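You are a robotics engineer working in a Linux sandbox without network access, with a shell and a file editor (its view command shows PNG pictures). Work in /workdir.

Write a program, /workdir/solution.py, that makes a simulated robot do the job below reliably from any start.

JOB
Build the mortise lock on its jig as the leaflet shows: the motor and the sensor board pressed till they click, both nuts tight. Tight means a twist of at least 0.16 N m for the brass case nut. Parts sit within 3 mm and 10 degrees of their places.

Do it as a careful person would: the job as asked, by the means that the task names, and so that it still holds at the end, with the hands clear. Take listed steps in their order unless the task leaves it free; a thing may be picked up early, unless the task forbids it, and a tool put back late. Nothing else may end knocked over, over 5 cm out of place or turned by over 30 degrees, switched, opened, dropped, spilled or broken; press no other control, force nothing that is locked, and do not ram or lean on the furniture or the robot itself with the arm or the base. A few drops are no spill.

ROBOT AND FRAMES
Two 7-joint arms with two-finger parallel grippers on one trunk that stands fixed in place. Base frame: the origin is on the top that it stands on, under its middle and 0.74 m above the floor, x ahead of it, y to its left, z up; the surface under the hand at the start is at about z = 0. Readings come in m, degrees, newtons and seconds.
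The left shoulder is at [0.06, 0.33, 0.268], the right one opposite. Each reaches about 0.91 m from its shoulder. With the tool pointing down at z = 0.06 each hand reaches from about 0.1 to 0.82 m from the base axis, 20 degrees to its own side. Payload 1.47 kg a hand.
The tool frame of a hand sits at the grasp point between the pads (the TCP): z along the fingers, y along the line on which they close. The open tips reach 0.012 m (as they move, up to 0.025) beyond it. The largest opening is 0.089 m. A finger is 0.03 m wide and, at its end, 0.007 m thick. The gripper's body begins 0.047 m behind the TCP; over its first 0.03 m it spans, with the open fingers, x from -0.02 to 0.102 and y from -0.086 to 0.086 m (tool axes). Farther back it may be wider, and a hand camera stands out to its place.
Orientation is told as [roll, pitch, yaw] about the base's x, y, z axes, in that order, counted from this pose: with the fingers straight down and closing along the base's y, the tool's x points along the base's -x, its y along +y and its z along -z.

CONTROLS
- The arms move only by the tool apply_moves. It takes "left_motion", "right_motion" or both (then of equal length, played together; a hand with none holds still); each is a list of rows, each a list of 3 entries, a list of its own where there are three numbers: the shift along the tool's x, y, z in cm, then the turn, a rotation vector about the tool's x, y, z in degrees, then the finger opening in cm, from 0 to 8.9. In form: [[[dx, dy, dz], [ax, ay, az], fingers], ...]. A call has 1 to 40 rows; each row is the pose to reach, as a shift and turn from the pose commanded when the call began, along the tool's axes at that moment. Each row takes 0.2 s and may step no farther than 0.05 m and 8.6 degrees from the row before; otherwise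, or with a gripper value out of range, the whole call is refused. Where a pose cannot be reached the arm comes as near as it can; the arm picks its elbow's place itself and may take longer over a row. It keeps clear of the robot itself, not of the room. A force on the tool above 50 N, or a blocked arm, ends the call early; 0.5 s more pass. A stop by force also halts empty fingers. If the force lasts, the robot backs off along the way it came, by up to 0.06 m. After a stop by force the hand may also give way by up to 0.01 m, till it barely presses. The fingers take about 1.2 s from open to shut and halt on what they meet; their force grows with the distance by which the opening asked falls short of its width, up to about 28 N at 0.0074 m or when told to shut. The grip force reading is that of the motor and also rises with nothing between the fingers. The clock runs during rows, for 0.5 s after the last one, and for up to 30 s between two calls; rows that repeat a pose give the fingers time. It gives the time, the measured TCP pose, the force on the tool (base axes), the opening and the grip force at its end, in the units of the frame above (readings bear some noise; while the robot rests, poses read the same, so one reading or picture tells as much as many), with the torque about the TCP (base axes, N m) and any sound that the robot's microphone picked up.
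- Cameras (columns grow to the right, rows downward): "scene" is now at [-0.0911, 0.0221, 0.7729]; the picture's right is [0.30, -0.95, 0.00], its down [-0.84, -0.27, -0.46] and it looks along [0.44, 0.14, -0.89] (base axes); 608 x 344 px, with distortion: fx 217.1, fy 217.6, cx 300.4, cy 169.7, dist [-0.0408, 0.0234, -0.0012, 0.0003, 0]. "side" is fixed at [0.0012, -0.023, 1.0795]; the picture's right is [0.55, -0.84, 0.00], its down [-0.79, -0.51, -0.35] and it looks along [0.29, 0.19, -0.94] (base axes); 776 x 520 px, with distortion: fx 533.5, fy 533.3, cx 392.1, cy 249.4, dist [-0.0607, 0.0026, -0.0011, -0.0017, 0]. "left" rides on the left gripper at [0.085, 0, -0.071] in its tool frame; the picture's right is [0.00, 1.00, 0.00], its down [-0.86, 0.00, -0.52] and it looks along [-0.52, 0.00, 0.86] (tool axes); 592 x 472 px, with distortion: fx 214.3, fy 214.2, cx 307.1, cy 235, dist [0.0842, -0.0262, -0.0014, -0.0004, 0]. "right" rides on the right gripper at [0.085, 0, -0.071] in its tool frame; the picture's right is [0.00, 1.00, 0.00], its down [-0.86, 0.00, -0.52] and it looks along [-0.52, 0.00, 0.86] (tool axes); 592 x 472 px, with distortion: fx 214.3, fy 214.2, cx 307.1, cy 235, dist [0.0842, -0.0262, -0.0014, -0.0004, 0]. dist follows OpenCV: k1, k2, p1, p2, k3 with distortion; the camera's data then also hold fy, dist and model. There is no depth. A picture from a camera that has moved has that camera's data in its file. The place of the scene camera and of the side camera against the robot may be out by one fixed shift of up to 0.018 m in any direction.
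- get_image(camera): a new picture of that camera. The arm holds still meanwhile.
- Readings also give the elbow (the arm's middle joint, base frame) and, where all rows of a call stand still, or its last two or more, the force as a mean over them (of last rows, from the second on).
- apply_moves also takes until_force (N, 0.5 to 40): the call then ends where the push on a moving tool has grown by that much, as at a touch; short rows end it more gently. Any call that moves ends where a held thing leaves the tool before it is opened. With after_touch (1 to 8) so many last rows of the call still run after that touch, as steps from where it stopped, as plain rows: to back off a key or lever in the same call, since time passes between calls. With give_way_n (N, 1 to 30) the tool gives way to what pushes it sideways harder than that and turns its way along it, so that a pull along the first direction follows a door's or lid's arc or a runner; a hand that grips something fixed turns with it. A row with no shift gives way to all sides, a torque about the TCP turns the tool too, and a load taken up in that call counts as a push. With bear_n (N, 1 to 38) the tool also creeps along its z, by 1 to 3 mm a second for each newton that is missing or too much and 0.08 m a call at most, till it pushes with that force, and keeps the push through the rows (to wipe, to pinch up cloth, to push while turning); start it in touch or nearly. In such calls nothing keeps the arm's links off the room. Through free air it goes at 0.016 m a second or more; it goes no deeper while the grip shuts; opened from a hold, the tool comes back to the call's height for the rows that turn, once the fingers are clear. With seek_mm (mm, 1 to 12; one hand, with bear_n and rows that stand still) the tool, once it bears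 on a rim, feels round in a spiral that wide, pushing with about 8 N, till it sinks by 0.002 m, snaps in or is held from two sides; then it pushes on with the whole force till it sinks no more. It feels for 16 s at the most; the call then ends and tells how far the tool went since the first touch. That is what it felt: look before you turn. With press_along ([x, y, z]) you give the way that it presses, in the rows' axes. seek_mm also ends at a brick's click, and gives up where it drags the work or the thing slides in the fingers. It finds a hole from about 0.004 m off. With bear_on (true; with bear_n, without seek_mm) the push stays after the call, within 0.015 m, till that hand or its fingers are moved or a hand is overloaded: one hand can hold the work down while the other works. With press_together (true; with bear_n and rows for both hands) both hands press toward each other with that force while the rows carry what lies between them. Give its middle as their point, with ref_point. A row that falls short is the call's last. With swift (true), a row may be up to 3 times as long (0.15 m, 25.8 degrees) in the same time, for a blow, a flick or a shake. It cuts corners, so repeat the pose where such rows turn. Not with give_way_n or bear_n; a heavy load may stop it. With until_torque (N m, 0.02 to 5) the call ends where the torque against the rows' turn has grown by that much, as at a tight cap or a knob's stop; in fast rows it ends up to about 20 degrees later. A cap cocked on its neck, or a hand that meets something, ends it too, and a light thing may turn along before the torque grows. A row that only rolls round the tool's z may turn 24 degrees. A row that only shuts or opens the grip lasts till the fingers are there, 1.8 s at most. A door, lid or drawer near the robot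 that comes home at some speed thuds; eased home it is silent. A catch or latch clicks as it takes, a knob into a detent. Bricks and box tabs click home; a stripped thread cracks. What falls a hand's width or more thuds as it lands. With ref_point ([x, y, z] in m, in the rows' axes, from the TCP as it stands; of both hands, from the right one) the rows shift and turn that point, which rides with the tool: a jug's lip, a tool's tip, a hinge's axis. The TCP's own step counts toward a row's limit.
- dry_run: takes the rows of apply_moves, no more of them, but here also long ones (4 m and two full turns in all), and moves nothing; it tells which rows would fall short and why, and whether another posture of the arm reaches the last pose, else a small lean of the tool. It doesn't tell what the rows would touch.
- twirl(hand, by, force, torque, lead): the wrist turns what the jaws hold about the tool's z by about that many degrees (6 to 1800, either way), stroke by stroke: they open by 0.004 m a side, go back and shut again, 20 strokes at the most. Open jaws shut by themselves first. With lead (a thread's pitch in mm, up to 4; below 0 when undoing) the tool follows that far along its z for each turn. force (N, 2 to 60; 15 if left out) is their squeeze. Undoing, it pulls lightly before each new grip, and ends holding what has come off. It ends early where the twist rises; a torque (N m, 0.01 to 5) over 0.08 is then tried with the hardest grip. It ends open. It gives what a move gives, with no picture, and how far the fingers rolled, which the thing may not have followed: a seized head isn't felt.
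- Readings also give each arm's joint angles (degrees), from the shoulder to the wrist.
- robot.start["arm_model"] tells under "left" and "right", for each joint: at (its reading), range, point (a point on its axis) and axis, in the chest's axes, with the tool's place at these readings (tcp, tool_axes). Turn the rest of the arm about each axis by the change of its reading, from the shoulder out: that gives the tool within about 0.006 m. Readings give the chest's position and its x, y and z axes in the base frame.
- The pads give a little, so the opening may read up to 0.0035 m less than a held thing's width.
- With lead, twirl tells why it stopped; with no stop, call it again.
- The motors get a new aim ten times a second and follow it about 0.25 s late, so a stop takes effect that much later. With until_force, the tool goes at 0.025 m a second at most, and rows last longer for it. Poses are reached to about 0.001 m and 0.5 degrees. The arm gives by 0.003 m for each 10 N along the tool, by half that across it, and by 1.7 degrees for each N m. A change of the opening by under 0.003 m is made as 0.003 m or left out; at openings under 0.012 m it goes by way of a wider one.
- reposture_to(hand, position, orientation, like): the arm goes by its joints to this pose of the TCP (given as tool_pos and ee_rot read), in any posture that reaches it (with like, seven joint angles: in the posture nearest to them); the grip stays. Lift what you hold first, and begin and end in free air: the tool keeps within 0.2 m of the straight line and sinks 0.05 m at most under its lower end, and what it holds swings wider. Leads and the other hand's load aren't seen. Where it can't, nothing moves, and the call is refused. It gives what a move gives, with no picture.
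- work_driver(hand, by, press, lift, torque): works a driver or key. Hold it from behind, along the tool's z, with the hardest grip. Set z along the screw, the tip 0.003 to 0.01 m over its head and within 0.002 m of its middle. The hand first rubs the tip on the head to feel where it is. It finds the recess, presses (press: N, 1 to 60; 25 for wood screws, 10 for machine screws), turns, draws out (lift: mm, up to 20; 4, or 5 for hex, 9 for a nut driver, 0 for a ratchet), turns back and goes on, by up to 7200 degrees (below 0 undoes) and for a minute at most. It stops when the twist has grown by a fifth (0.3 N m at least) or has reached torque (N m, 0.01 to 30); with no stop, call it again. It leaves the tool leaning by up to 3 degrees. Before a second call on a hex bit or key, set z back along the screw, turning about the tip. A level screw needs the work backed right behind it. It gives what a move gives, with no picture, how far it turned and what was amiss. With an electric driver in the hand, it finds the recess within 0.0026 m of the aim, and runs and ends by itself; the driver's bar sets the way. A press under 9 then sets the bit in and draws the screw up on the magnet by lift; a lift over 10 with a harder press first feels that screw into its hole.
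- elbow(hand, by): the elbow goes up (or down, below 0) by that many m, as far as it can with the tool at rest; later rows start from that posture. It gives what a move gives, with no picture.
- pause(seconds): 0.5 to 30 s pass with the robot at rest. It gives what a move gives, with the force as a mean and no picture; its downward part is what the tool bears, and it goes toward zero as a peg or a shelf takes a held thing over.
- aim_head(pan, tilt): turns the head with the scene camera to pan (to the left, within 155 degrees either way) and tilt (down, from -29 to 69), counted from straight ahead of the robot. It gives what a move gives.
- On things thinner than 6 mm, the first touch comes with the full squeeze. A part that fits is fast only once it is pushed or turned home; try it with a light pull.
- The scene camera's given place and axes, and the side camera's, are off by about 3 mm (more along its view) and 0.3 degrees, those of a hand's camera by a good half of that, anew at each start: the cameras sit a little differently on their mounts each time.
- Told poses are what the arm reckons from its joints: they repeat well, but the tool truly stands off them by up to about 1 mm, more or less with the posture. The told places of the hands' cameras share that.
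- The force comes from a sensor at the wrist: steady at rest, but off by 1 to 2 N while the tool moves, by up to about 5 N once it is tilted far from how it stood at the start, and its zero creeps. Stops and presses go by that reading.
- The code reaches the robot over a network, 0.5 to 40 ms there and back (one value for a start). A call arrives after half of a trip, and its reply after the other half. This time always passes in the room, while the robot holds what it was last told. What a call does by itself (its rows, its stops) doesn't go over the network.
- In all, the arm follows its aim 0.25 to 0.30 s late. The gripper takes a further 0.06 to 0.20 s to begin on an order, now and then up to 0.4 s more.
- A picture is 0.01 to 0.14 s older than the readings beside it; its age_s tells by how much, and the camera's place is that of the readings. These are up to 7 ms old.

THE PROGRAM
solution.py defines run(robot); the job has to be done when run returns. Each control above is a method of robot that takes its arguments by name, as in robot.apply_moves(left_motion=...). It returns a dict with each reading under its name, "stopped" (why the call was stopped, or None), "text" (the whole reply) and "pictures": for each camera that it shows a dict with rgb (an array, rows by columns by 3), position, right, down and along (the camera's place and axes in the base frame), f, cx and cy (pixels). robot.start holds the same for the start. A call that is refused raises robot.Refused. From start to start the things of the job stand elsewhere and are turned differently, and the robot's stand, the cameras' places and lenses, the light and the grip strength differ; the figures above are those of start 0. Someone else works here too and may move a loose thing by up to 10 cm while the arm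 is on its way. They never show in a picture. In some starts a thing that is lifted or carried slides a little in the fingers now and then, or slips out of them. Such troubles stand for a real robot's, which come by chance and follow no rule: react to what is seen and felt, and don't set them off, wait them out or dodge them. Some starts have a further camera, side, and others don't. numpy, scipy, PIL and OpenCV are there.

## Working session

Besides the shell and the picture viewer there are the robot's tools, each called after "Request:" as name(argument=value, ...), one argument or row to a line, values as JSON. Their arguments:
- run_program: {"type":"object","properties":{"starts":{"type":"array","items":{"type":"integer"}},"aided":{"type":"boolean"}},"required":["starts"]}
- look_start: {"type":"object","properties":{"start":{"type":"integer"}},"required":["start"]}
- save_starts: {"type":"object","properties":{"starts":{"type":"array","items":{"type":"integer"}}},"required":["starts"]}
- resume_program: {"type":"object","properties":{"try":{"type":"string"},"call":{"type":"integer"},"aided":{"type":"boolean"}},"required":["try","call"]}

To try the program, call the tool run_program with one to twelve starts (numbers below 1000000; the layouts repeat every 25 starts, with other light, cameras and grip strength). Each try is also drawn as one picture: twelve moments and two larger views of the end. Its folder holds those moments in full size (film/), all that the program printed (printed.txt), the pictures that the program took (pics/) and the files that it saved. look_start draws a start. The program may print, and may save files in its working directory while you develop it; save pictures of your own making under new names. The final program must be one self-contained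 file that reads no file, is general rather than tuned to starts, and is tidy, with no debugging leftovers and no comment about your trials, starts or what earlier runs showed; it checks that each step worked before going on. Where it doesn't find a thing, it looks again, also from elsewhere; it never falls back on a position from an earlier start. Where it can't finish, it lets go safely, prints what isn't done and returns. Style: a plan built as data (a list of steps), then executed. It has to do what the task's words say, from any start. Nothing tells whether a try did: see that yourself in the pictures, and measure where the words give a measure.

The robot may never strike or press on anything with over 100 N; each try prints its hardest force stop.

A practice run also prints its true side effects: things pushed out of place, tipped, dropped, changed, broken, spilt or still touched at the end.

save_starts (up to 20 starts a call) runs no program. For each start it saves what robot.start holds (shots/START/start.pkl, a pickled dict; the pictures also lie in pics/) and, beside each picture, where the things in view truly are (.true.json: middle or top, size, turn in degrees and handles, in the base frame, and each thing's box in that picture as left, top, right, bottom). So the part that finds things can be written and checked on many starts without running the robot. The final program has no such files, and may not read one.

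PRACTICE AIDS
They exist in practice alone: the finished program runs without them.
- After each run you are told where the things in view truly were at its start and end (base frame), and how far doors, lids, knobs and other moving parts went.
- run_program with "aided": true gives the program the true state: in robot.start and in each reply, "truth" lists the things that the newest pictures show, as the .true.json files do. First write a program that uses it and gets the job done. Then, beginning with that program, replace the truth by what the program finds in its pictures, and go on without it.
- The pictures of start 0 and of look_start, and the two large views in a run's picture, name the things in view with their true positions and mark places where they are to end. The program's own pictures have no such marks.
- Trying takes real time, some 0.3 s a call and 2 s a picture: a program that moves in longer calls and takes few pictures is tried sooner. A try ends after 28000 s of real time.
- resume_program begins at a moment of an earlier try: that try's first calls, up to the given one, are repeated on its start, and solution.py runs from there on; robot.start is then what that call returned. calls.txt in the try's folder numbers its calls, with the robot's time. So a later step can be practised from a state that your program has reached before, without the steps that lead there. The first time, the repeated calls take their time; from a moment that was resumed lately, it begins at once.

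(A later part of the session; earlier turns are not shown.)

View /workdir/tmp/m.png

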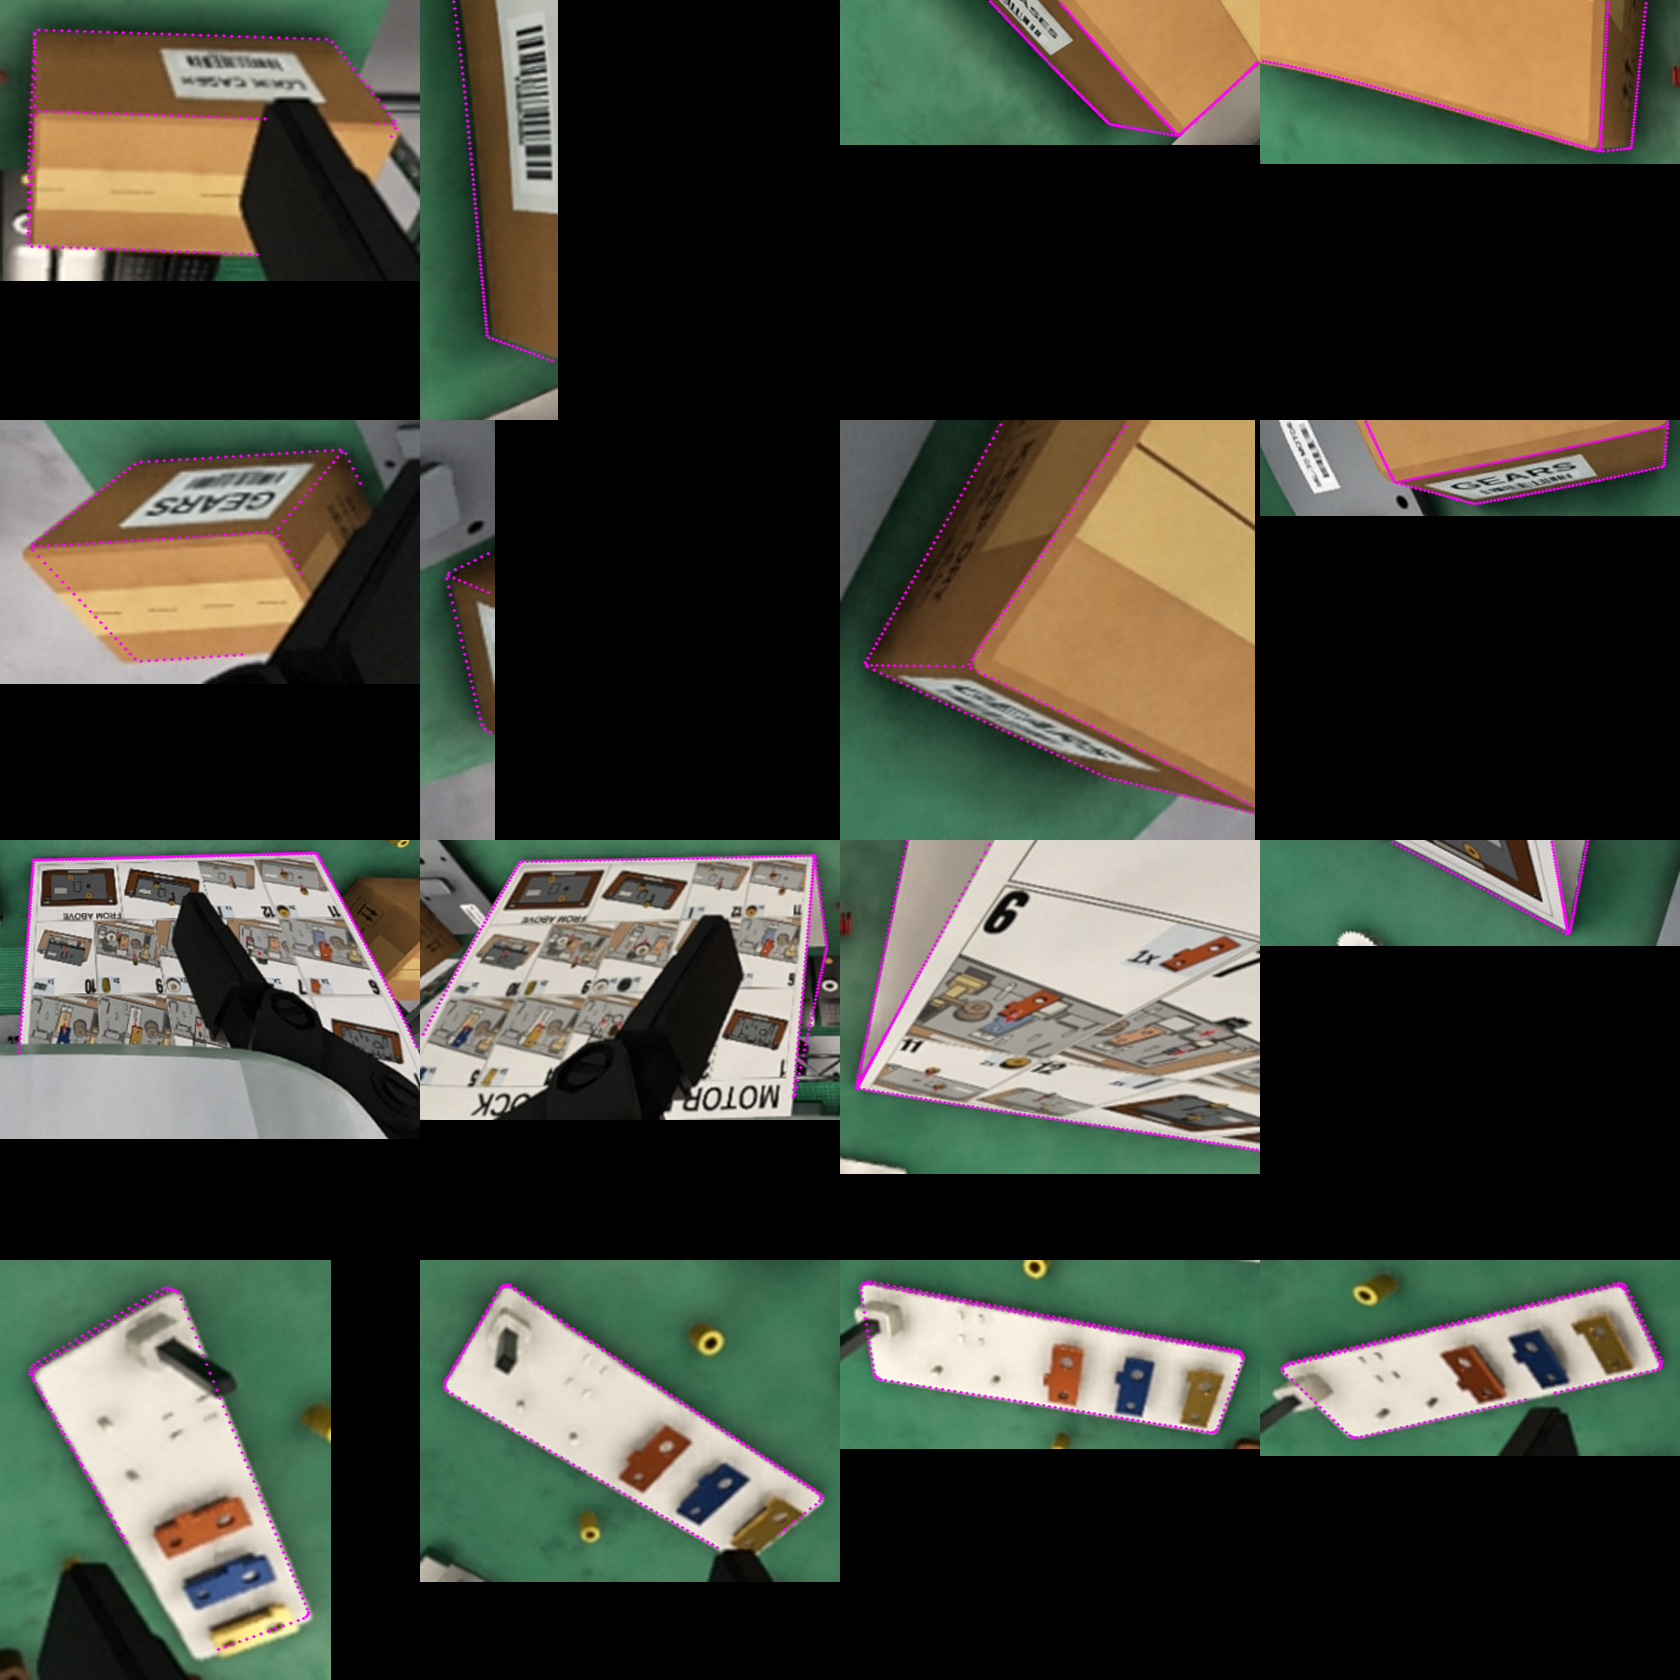

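View /workdir/tmp/m2.png

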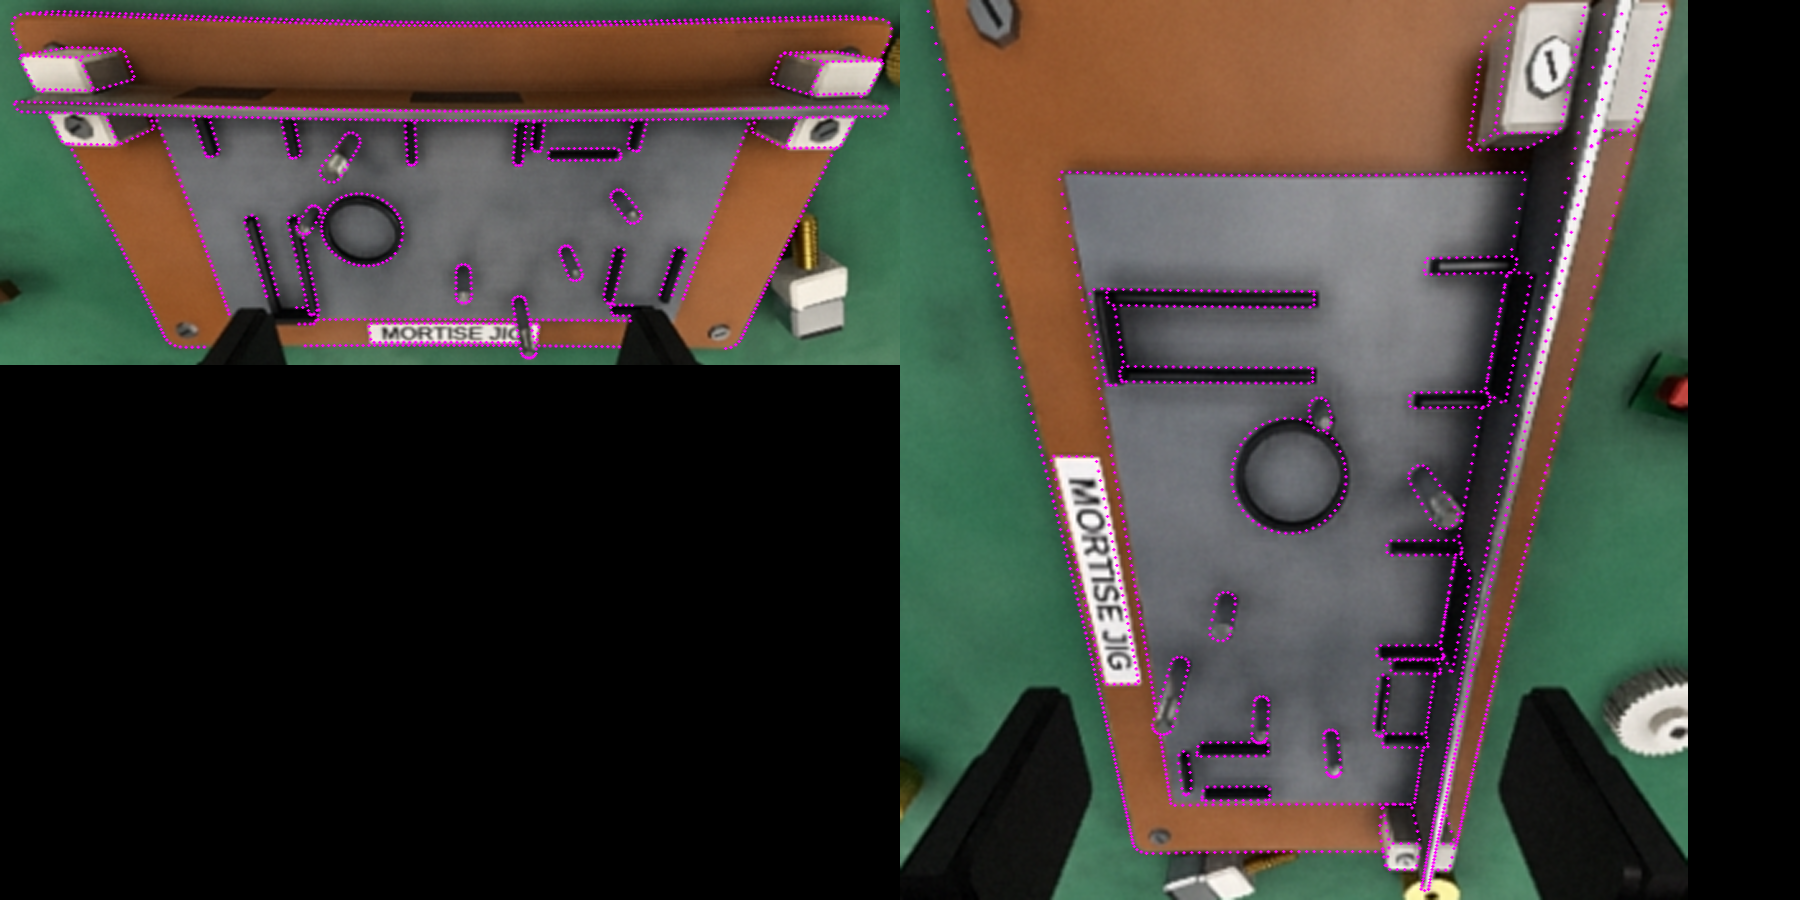

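```bash
cd /workdir && ls -la . src exp runs && cat src/a_geom.py src/b_edges.py
```

```text
.:
total 116
drwxr-xr-x  9 agent agent  4096 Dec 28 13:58 .
drwxr-xr-x 22 root  root   4096 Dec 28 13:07 ..
-rw-r--r--  1 agent agent  3818 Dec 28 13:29 base.py
-rw-r--r--  1 agent agent   852 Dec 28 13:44 cal0.py
-rw-r--r--  1 agent agent  1303 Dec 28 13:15 camlib.py
-rw-r--r--  1 agent agent   705 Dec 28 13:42 crops.py
-rw-r--r--  1 agent agent  3411 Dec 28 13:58 dev.py
drwxr-xr-x  2 agent agent  4096 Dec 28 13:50 exp
-rw-r--r--  1 agent agent  1996 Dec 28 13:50 fit2.py
-rw-r--r--  1 agent agent  1103 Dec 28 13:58 fit3.py
-rw-r--r--  1 agent agent  3268 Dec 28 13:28 fitjig.py
-rw-r--r--  1 agent agent  1628 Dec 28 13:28 fitjig2.py
-rw-r--r--  1 agent agent  4585 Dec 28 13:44 fitparts.py
-rw-r--r--  1 agent agent  1170 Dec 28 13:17 leaf.py
-rw-r--r--  1 agent agent   670 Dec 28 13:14 mont.py
drwxr-xr-x  2 agent agent  4096 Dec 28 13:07 pics
drwxr-xr-x 10 agent agent  4096 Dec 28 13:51 runs
drwxr-xr-x 14 agent agent  4096 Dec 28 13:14 shots
-rw-r--r--  1 agent agent 16780 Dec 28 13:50 solution.py
drwxr-xr-x  2 agent agent  4096 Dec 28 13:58 src
drwxr-xr-x  3 agent agent  4096 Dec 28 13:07 start0
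-rw-r--r--  1 agent agent  1968 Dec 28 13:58 surv.py
drwxr-xr-x  2 agent agent  4096 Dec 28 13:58 tmp
-rw-r--r--  1 agent agent   796 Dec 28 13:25 view.py

exp:
total 20
drwxr-xr-x 2 agent agent 4096 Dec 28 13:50 .
drwxr-xr-x 9 agent agent 4096 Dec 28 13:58 ..
-rw-r--r-- 1 agent agent 3178 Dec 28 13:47 arm0.py
-rw-r--r-- 1 agent agent 1943 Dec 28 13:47 e5.py
-rw-r--r-- 1 agent agent 1448 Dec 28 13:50 e6.py

runs:
total 40
drwxr-xr-x 10 agent agent 4096 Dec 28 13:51 .
drwxr-xr-x  9 agent agent 4096 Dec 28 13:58 ..
drwxr-xr-x  4 agent agent 4096 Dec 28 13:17 002_start0
drwxr-xr-x  4 agent agent 4096 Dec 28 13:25 003_start0
drwxr-xr-x  4 agent agent 4096 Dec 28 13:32 004_start0
drwxr-xr-x  4 agent agent 4096 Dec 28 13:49 005_start8
drwxr-xr-x  4 agent agent 4096 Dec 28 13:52 006_start1
drwxr-xr-x  4 agent agent 4096 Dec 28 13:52 006_start7
drwxr-xr-x  4 agent agent 4096 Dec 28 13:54 006_start8
drwxr-xr-x  4 agent agent 4096 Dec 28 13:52 006_start9

src:
total 32
drwxr-xr-x 2 agent agent 4096 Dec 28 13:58 .
drwxr-xr-x 9 agent agent 4096 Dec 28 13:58 ..
-rw-r--r-- 1 agent agent 4535 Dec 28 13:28 a_geom.py
-rw-r--r-- 1 agent agent 7619 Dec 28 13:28 b_edges.py
-rw-r--r-- 1 agent agent 4963 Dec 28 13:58 c_models.py
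import itertools
from dataclasses import dataclass, field

import cv2
import numpy as np
from scipy import ndimage
from scipy.spatial import ConvexHull
from scipy.spatial.transform import Rotation


# ---------------------------------------------------------------- poses (mm, degrees)

def pose(x=0.0, y=0.0, z=0.0, yaw=0.0):
    return twist([x, y, z, 0.0, 0.0, yaw])


def twist(v):
    """The pose with shift v[:3] and rotation vector v[3:]."""
    T = np.eye(4)
    T[:3, :3] = cv2.Rodrigues(np.radians(np.array(v[3:6], float)))[0]
    T[:3, 3] = v[:3]
    return T


def untwist(T):
    return np.r_[T[:3, 3], Rotation.from_matrix(T[:3, :3]).as_rotvec(degrees=True)]


def inv(T):
    I = np.eye(4)
    I[:3, :3] = T[:3, :3].T
    I[:3, 3] = -T[:3, :3].T @ T[:3, 3]
    return I


def apply(T, points):
    return np.asarray(points, float) @ T[:3, :3].T + T[:3, 3]


def wrap(angle, period=360.0):
    return (angle + period / 2) % period - period / 2


def yaw_of(T):
    return np.degrees(np.arctan2(T[1, 0], T[0, 0]))


def tilt_of(T):
    return np.degrees(np.arccos(np.clip(T[2, 2], -1, 1)))


norm = np.linalg.norm


# ---------------------------------------------------------------- shapes

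def rect(x0, x1, y0, y1):
    return np.array([[x0, y0], [x1, y0], [x1, y1], [x0, y1]], float)


def rounded(x0, x1, y0, y1, r):
    corners = rect(x0 + r, x1 - r, y0 + r, y1 - r)
    arcs = np.radians(180 + 90 * np.arange(4)[:, None] + np.array([0, 22.5, 45, 67.5, 90]))
    return (corners[:, None] + r * np.stack([np.cos(arcs), np.sin(arcs)], -1)).reshape(-1, 2)


def disc(x, y, r, n=24):
    a = np.arange(n) * 2 * np.pi / n
    return np.array([x, y]) + r * (1 + np.pi ** 2 / (3 * n * n)) * np.c_[np.cos(a), np.sin(a)]


def level(outline, z):
    return np.c_[outline, np.full(len(outline), z)]


def prism(outline, z0, z1):
    return np.r_[level(outline, z0), level(outline, z1)]


def box(x0, x1, y0, y1, z0, z1):
    return prism(rect(x0, x1, y0, y1), z0, z1)


@dataclass
class Piece:
    """A convex solid, or a flat marking or hole (points in order, anticlockwise from above)."""
    points: np.ndarray
    colour: str = ''
    edges: str = 'all'          # which edges show: all, outline, top or none
    shade: int = 0              # -1 darker than what surrounds it, +1 lighter, 0 either
    flat: bool = False


class Shape:
    """A rigid thing made of pieces, with the edges that a camera can see on it."""

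    def __init__(self, pieces):
        self.pieces = pieces
        self.points = np.concatenate([p.points for p in pieces])
        self.planes, rows, first = [], [], 0
        for piece in pieces:
            for i, j, n1, n2 in self._rim(piece) if piece.flat else self._hull(piece):
                top = min(piece.points[[i, j], 2]) > piece.points[:, 2].max() - 1e-6
                if piece.edges == 'none' or (piece.edges == 'top' and not top):
                    continue
                crease = piece.flat or (piece.edges != 'outline' and n1 @ n2 < 0.88)
                rows.append((first + i, first + j, n1, n2, crease, piece.shade, piece.points.mean(0)))
            first += len(piece.points)
        self.i, self.j, self.n1, self.n2, self.crease, self.shade, self.middle = map(np.array, zip(*rows))

    @staticmethod
    def _rim(piece):
        n = len(piece.points)
        up = np.cross(piece.points, np.roll(piece.points, -1, 0)).sum(0)
        return [(i, (i + 1) % n, up / norm(up), up / norm(up)) for i in range(n)]

    def _hull(self, piece):
        hull = ConvexHull(piece.points)
        self.planes.append(np.unique(hull.equations.round(5), axis=0))
        normals, edges = hull.equations[:, :3], []
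        for f, (corners, beside) in enumerate(zip(hull.simplices, hull.neighbors)):
            for k, g in enumerate(beside):
                if g > f and normals[f] @ normals[g] < 0.9999:
                    edges.append((*np.delete(corners, k), normals[f], normals[g]))
        return edges

    def hides(self, eye, points):
        """Which points lie behind one of the solids, seen from the eye."""
        rays = points - eye
        reach = 1 - 0.15 / norm(rays, axis=1)
        hidden = np.zeros(len(points), bool)
        for planes in self.planes:
            rate = rays @ planes[:, :3].T
            rate[np.abs(rate) < 1e-9] = 1e-9
            at = -(planes[:, :3] @ eye + planes[:, 3] + 0.08) / rate
            enter = np.where(rate < 0, at, 0).max(1)
            hidden |= enter < np.minimum(np.where(rate > 0, at, 1).min(1), reach)
        return hidden


# ---------------------------------------------------------------- pictures and edge fitting

class View:
    """A picture with its lens, the camera's pose and a mask of the pixels worth using."""

    def __init__(self, picture):
        self.rgb = np.asarray(picture['rgb'])[:, :, :3].astype(np.float32)
        self.height, self.width = self.rgb.shape[:2]
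        self.focal = np.array([picture['f'], picture.get('fy', picture['f'])], float)
        self.centre = np.array([picture['cx'], picture['cy']], float)
        self.dist = np.array(picture.get('dist', np.zeros(5)), float)
        u, _, vt = np.linalg.svd(np.array([picture[k] for k in ('right', 'down', 'along')], float).T)
        self.told = np.eye(4)
        self.told[:3, :3] = u @ vt
        self.told[:3, 3] = 1000 * np.asarray(picture['position'], float)
        self.pose = self.told
        self.free = np.ones((self.height, self.width), np.uint8)

    def project(self, points):
        """Pixels of points in the camera's frame; the lens is taken as linear far outside the picture."""
        xy = points[..., :2] / np.maximum(points[..., 2:], 5.0)
        x, y = xy[..., 0], xy[..., 1]
        k1, k2, p1, p2, k3 = self.dist
        r2 = np.minimum(x * x + y * y, 3.0)
        radial = 1 + r2 * (k1 + r2 * (k2 + r2 * k3))
        a, b = np.clip(x, -2, 2), np.clip(y, -2, 2)
        bent = np.stack([x * radial + 2 * p1 * a * b + p2 * (r2 + 2 * a * a),
                         y * radial + p1 * (r2 + 2 * b * b) + 2 * p2 * a * b], -1)
        return bent * self.focal + self.centre

    def pixels(self, points):
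        return self.project(apply(inv(self.pose), points))

    def look_up(self, image, uv, border=cv2.BORDER_CONSTANT):
        uv = uv.astype(np.float32)
        how = cv2.INTER_NEAREST if image.dtype == np.uint8 else cv2.INTER_LINEAR
        return cv2.remap(image, uv[..., 0], uv[..., 1], how, borderMode=border)


class Sites:
    """Short stretches of a shape's visible edges, each with the colour steps found across it."""
    STEP = 0.5

    def __init__(self, view, shape, to_camera, reach, free=None, spacing=5.0):
        self.view, self.shape = view, shape
        eye = inv(to_camera)[:3, 3]
        a, b = shape.points[shape.i], shape.points[shape.j]
        front1, front2 = (((eye - a) * n).sum(1) > 0 for n in (shape.n1, shape.n2))
        seen = np.flatnonzero((front1 != front2) | (shape.crease & front1))
        span = norm(view.project(apply(to_camera, a[seen])) - view.project(apply(to_camera, b[seen])), axis=1)
        count = np.clip(np.round(span / spacing), 1, 150).astype(int)
        edge = np.repeat(seen, count)
        share = np.repeat(1.0 / count, count)
        t = (np.arange(len(edge)) - np.repeat(np.cumsum(count) - count, count) + 0.5) * share
        run = b[edge] - a[edge]
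        points = a[edge] + run * t[:, None]
        uv = view.project(apply(to_camera, points))
        along = view.project(apply(to_camera, points + run * share[:, None] / 2)) - uv
        length = 2 * norm(along, axis=1)
        normal = np.c_[along[:, 1], -along[:, 0]] * 2 / np.maximum(length, 1e-6)[:, None]
        inward = view.project(apply(to_camera, points + 0.05 * (shape.middle[edge] - points))) - uv
        normal *= np.where((inward * normal).sum(1) > 0, -1, 1)[:, None]
        keep = (length > 0.3) & (length < 4 * spacing) & (apply(to_camera, points)[:, 2] > 20)
        if len(edge):
            across = uv[:, None] + normal[:, None] * np.array([-2.0, 0.0, 2.0])[:, None]
            keep &= view.look_up(view.free if free is None else free, across).all(1)
            keep[keep] = ~shape.hides(eye, points[keep])
        self.edge, self.t, self.points = edge[keep], t[keep], points[keep]
        self.uv, self.normal, self.length = uv[keep], normal[keep], length[keep]
        self.offset = self.strength = np.zeros((0, 3))
        if keep.any():
            self._measure(along[keep], reach)

    def _measure(self, along, reach):
        steps = np.arange(-reach - 1.5, reach + 1.6, self.STEP)
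        line = self.uv[:, None] + self.normal[:, None] * steps[:, None]
        profile = np.mean([self.view.look_up(self.view.rgb, line + along[:, None] * k, cv2.BORDER_REPLICATE)
                           for k in (-0.72, -0.24, 0.24, 0.72)], 0)
        slope = ndimage.gaussian_filter1d(profile, 1.0, axis=1, order=1, mode='nearest') / self.STEP
        size = norm(slope, axis=2)
        left, middle, right = size[:, :-2], size[:, 1:-1], size[:, 2:]
        shade = self.shape.shade[self.edge][:, None]
        peak = (middle > left) & (middle >= right) & (slope[:, 1:-1].sum(2) * shade <= 0)
        offset = steps[1:-1] + self.STEP * 0.5 * (right - left) / np.maximum(2 * middle - left - right, 1e-6)
        height = np.where(peak & (np.abs(offset) <= reach), middle, 0)
        best = np.argsort(-height, axis=1)[:, :3]
        height = np.take_along_axis(height, best, 1)
        self.offset = np.where(height > 0, np.take_along_axis(offset, best, 1), 0)
        self.strength = height ** 2 / (height ** 2 + 12.0 ** 2) * np.sqrt(height / (height[:, :1] + 1e-6))

    def shift(self, to_camera):
        """How far each site moves across its edge when the shape stands at this pose."""
        return ((self.view.project(apply(to_camera, self.points)) - self.uv) * self.normal).sum(1)


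@dataclass
class Fit:
    x: np.ndarray
    match: float                # share of the visible edge length that lies on a colour step
    length: float               # visible edge length, pixels
    spread: np.ndarray          # standard errors of x
    pose: np.ndarray = None


def fit_edges(shape, views, to_cameras, prior, reach=4.0, masks=None, start=None):
    """Finds the x, of about the prior's size, for which to_cameras(x) lays the edges onto the pictures."""
    prior = np.asarray(prior, float)
    x = np.zeros(len(prior)) if start is None else np.array(start, float)
    masks = masks or [None] * len(views)
    for width in ([reach] if reach > 3 else []) + [3.0, 2.0]:
        base, at = x.copy(), to_cameras(x)
        sites = [Sites(v, shape, T, width, m) for v, T, m in zip(views, at, masks)]
        length = np.concatenate([s.length for s in sites])
        if length.sum() < 10:
            return Fit(x, 0.0, 0.0, prior)
        offset = np.concatenate([s.offset for s in sites])
        strength = np.concatenate([s.strength for s in sites])
        J = np.stack([np.concatenate([s.shift(T) for s, T in zip(sites, to_cameras(x + d))]) / 0.02
                      for d in 0.02 * np.eye(len(x))], 1)
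        for sigma in np.geomspace(width / 2, 0.55, 8):
            miss = offset - (J @ (x - base))[:, None]
            like = strength * np.exp(-0.5 * (miss / sigma) ** 2)
            share = like / (like.sum(1, keepdims=True) + 0.25)
            weight = length / 5.0 / sigma ** 2
            H = (J.T * weight * share.sum(1)) @ J + np.diag(prior ** -2)
            x = x + np.linalg.solve(H, J.T @ (weight * (share * miss).sum(1)) - x / prior ** 2)
    miss = offset - (J @ (x - base))[:, None]
    match = (strength * np.exp(-0.5 * (miss / 0.7) ** 2)).max(1) @ length / length.sum()
    return Fit(x, match, length.sum(), np.sqrt(np.diag(np.linalg.inv(H))))


def fit_pose(shape, views, guess, prior, reach=4.0, masks=None):
    """Refines a pose in the base frame; the prior gives six sizes along and about the guess's axes."""
    cameras = [inv(v.pose) @ guess for v in views]
    fit = fit_edges(shape, views, lambda x: [C @ twist(x) for C in cameras],
                    np.maximum(prior, 1e-3), reach, masks)
    fit.pose = guess @ twist(fit.x)
    return fit
```

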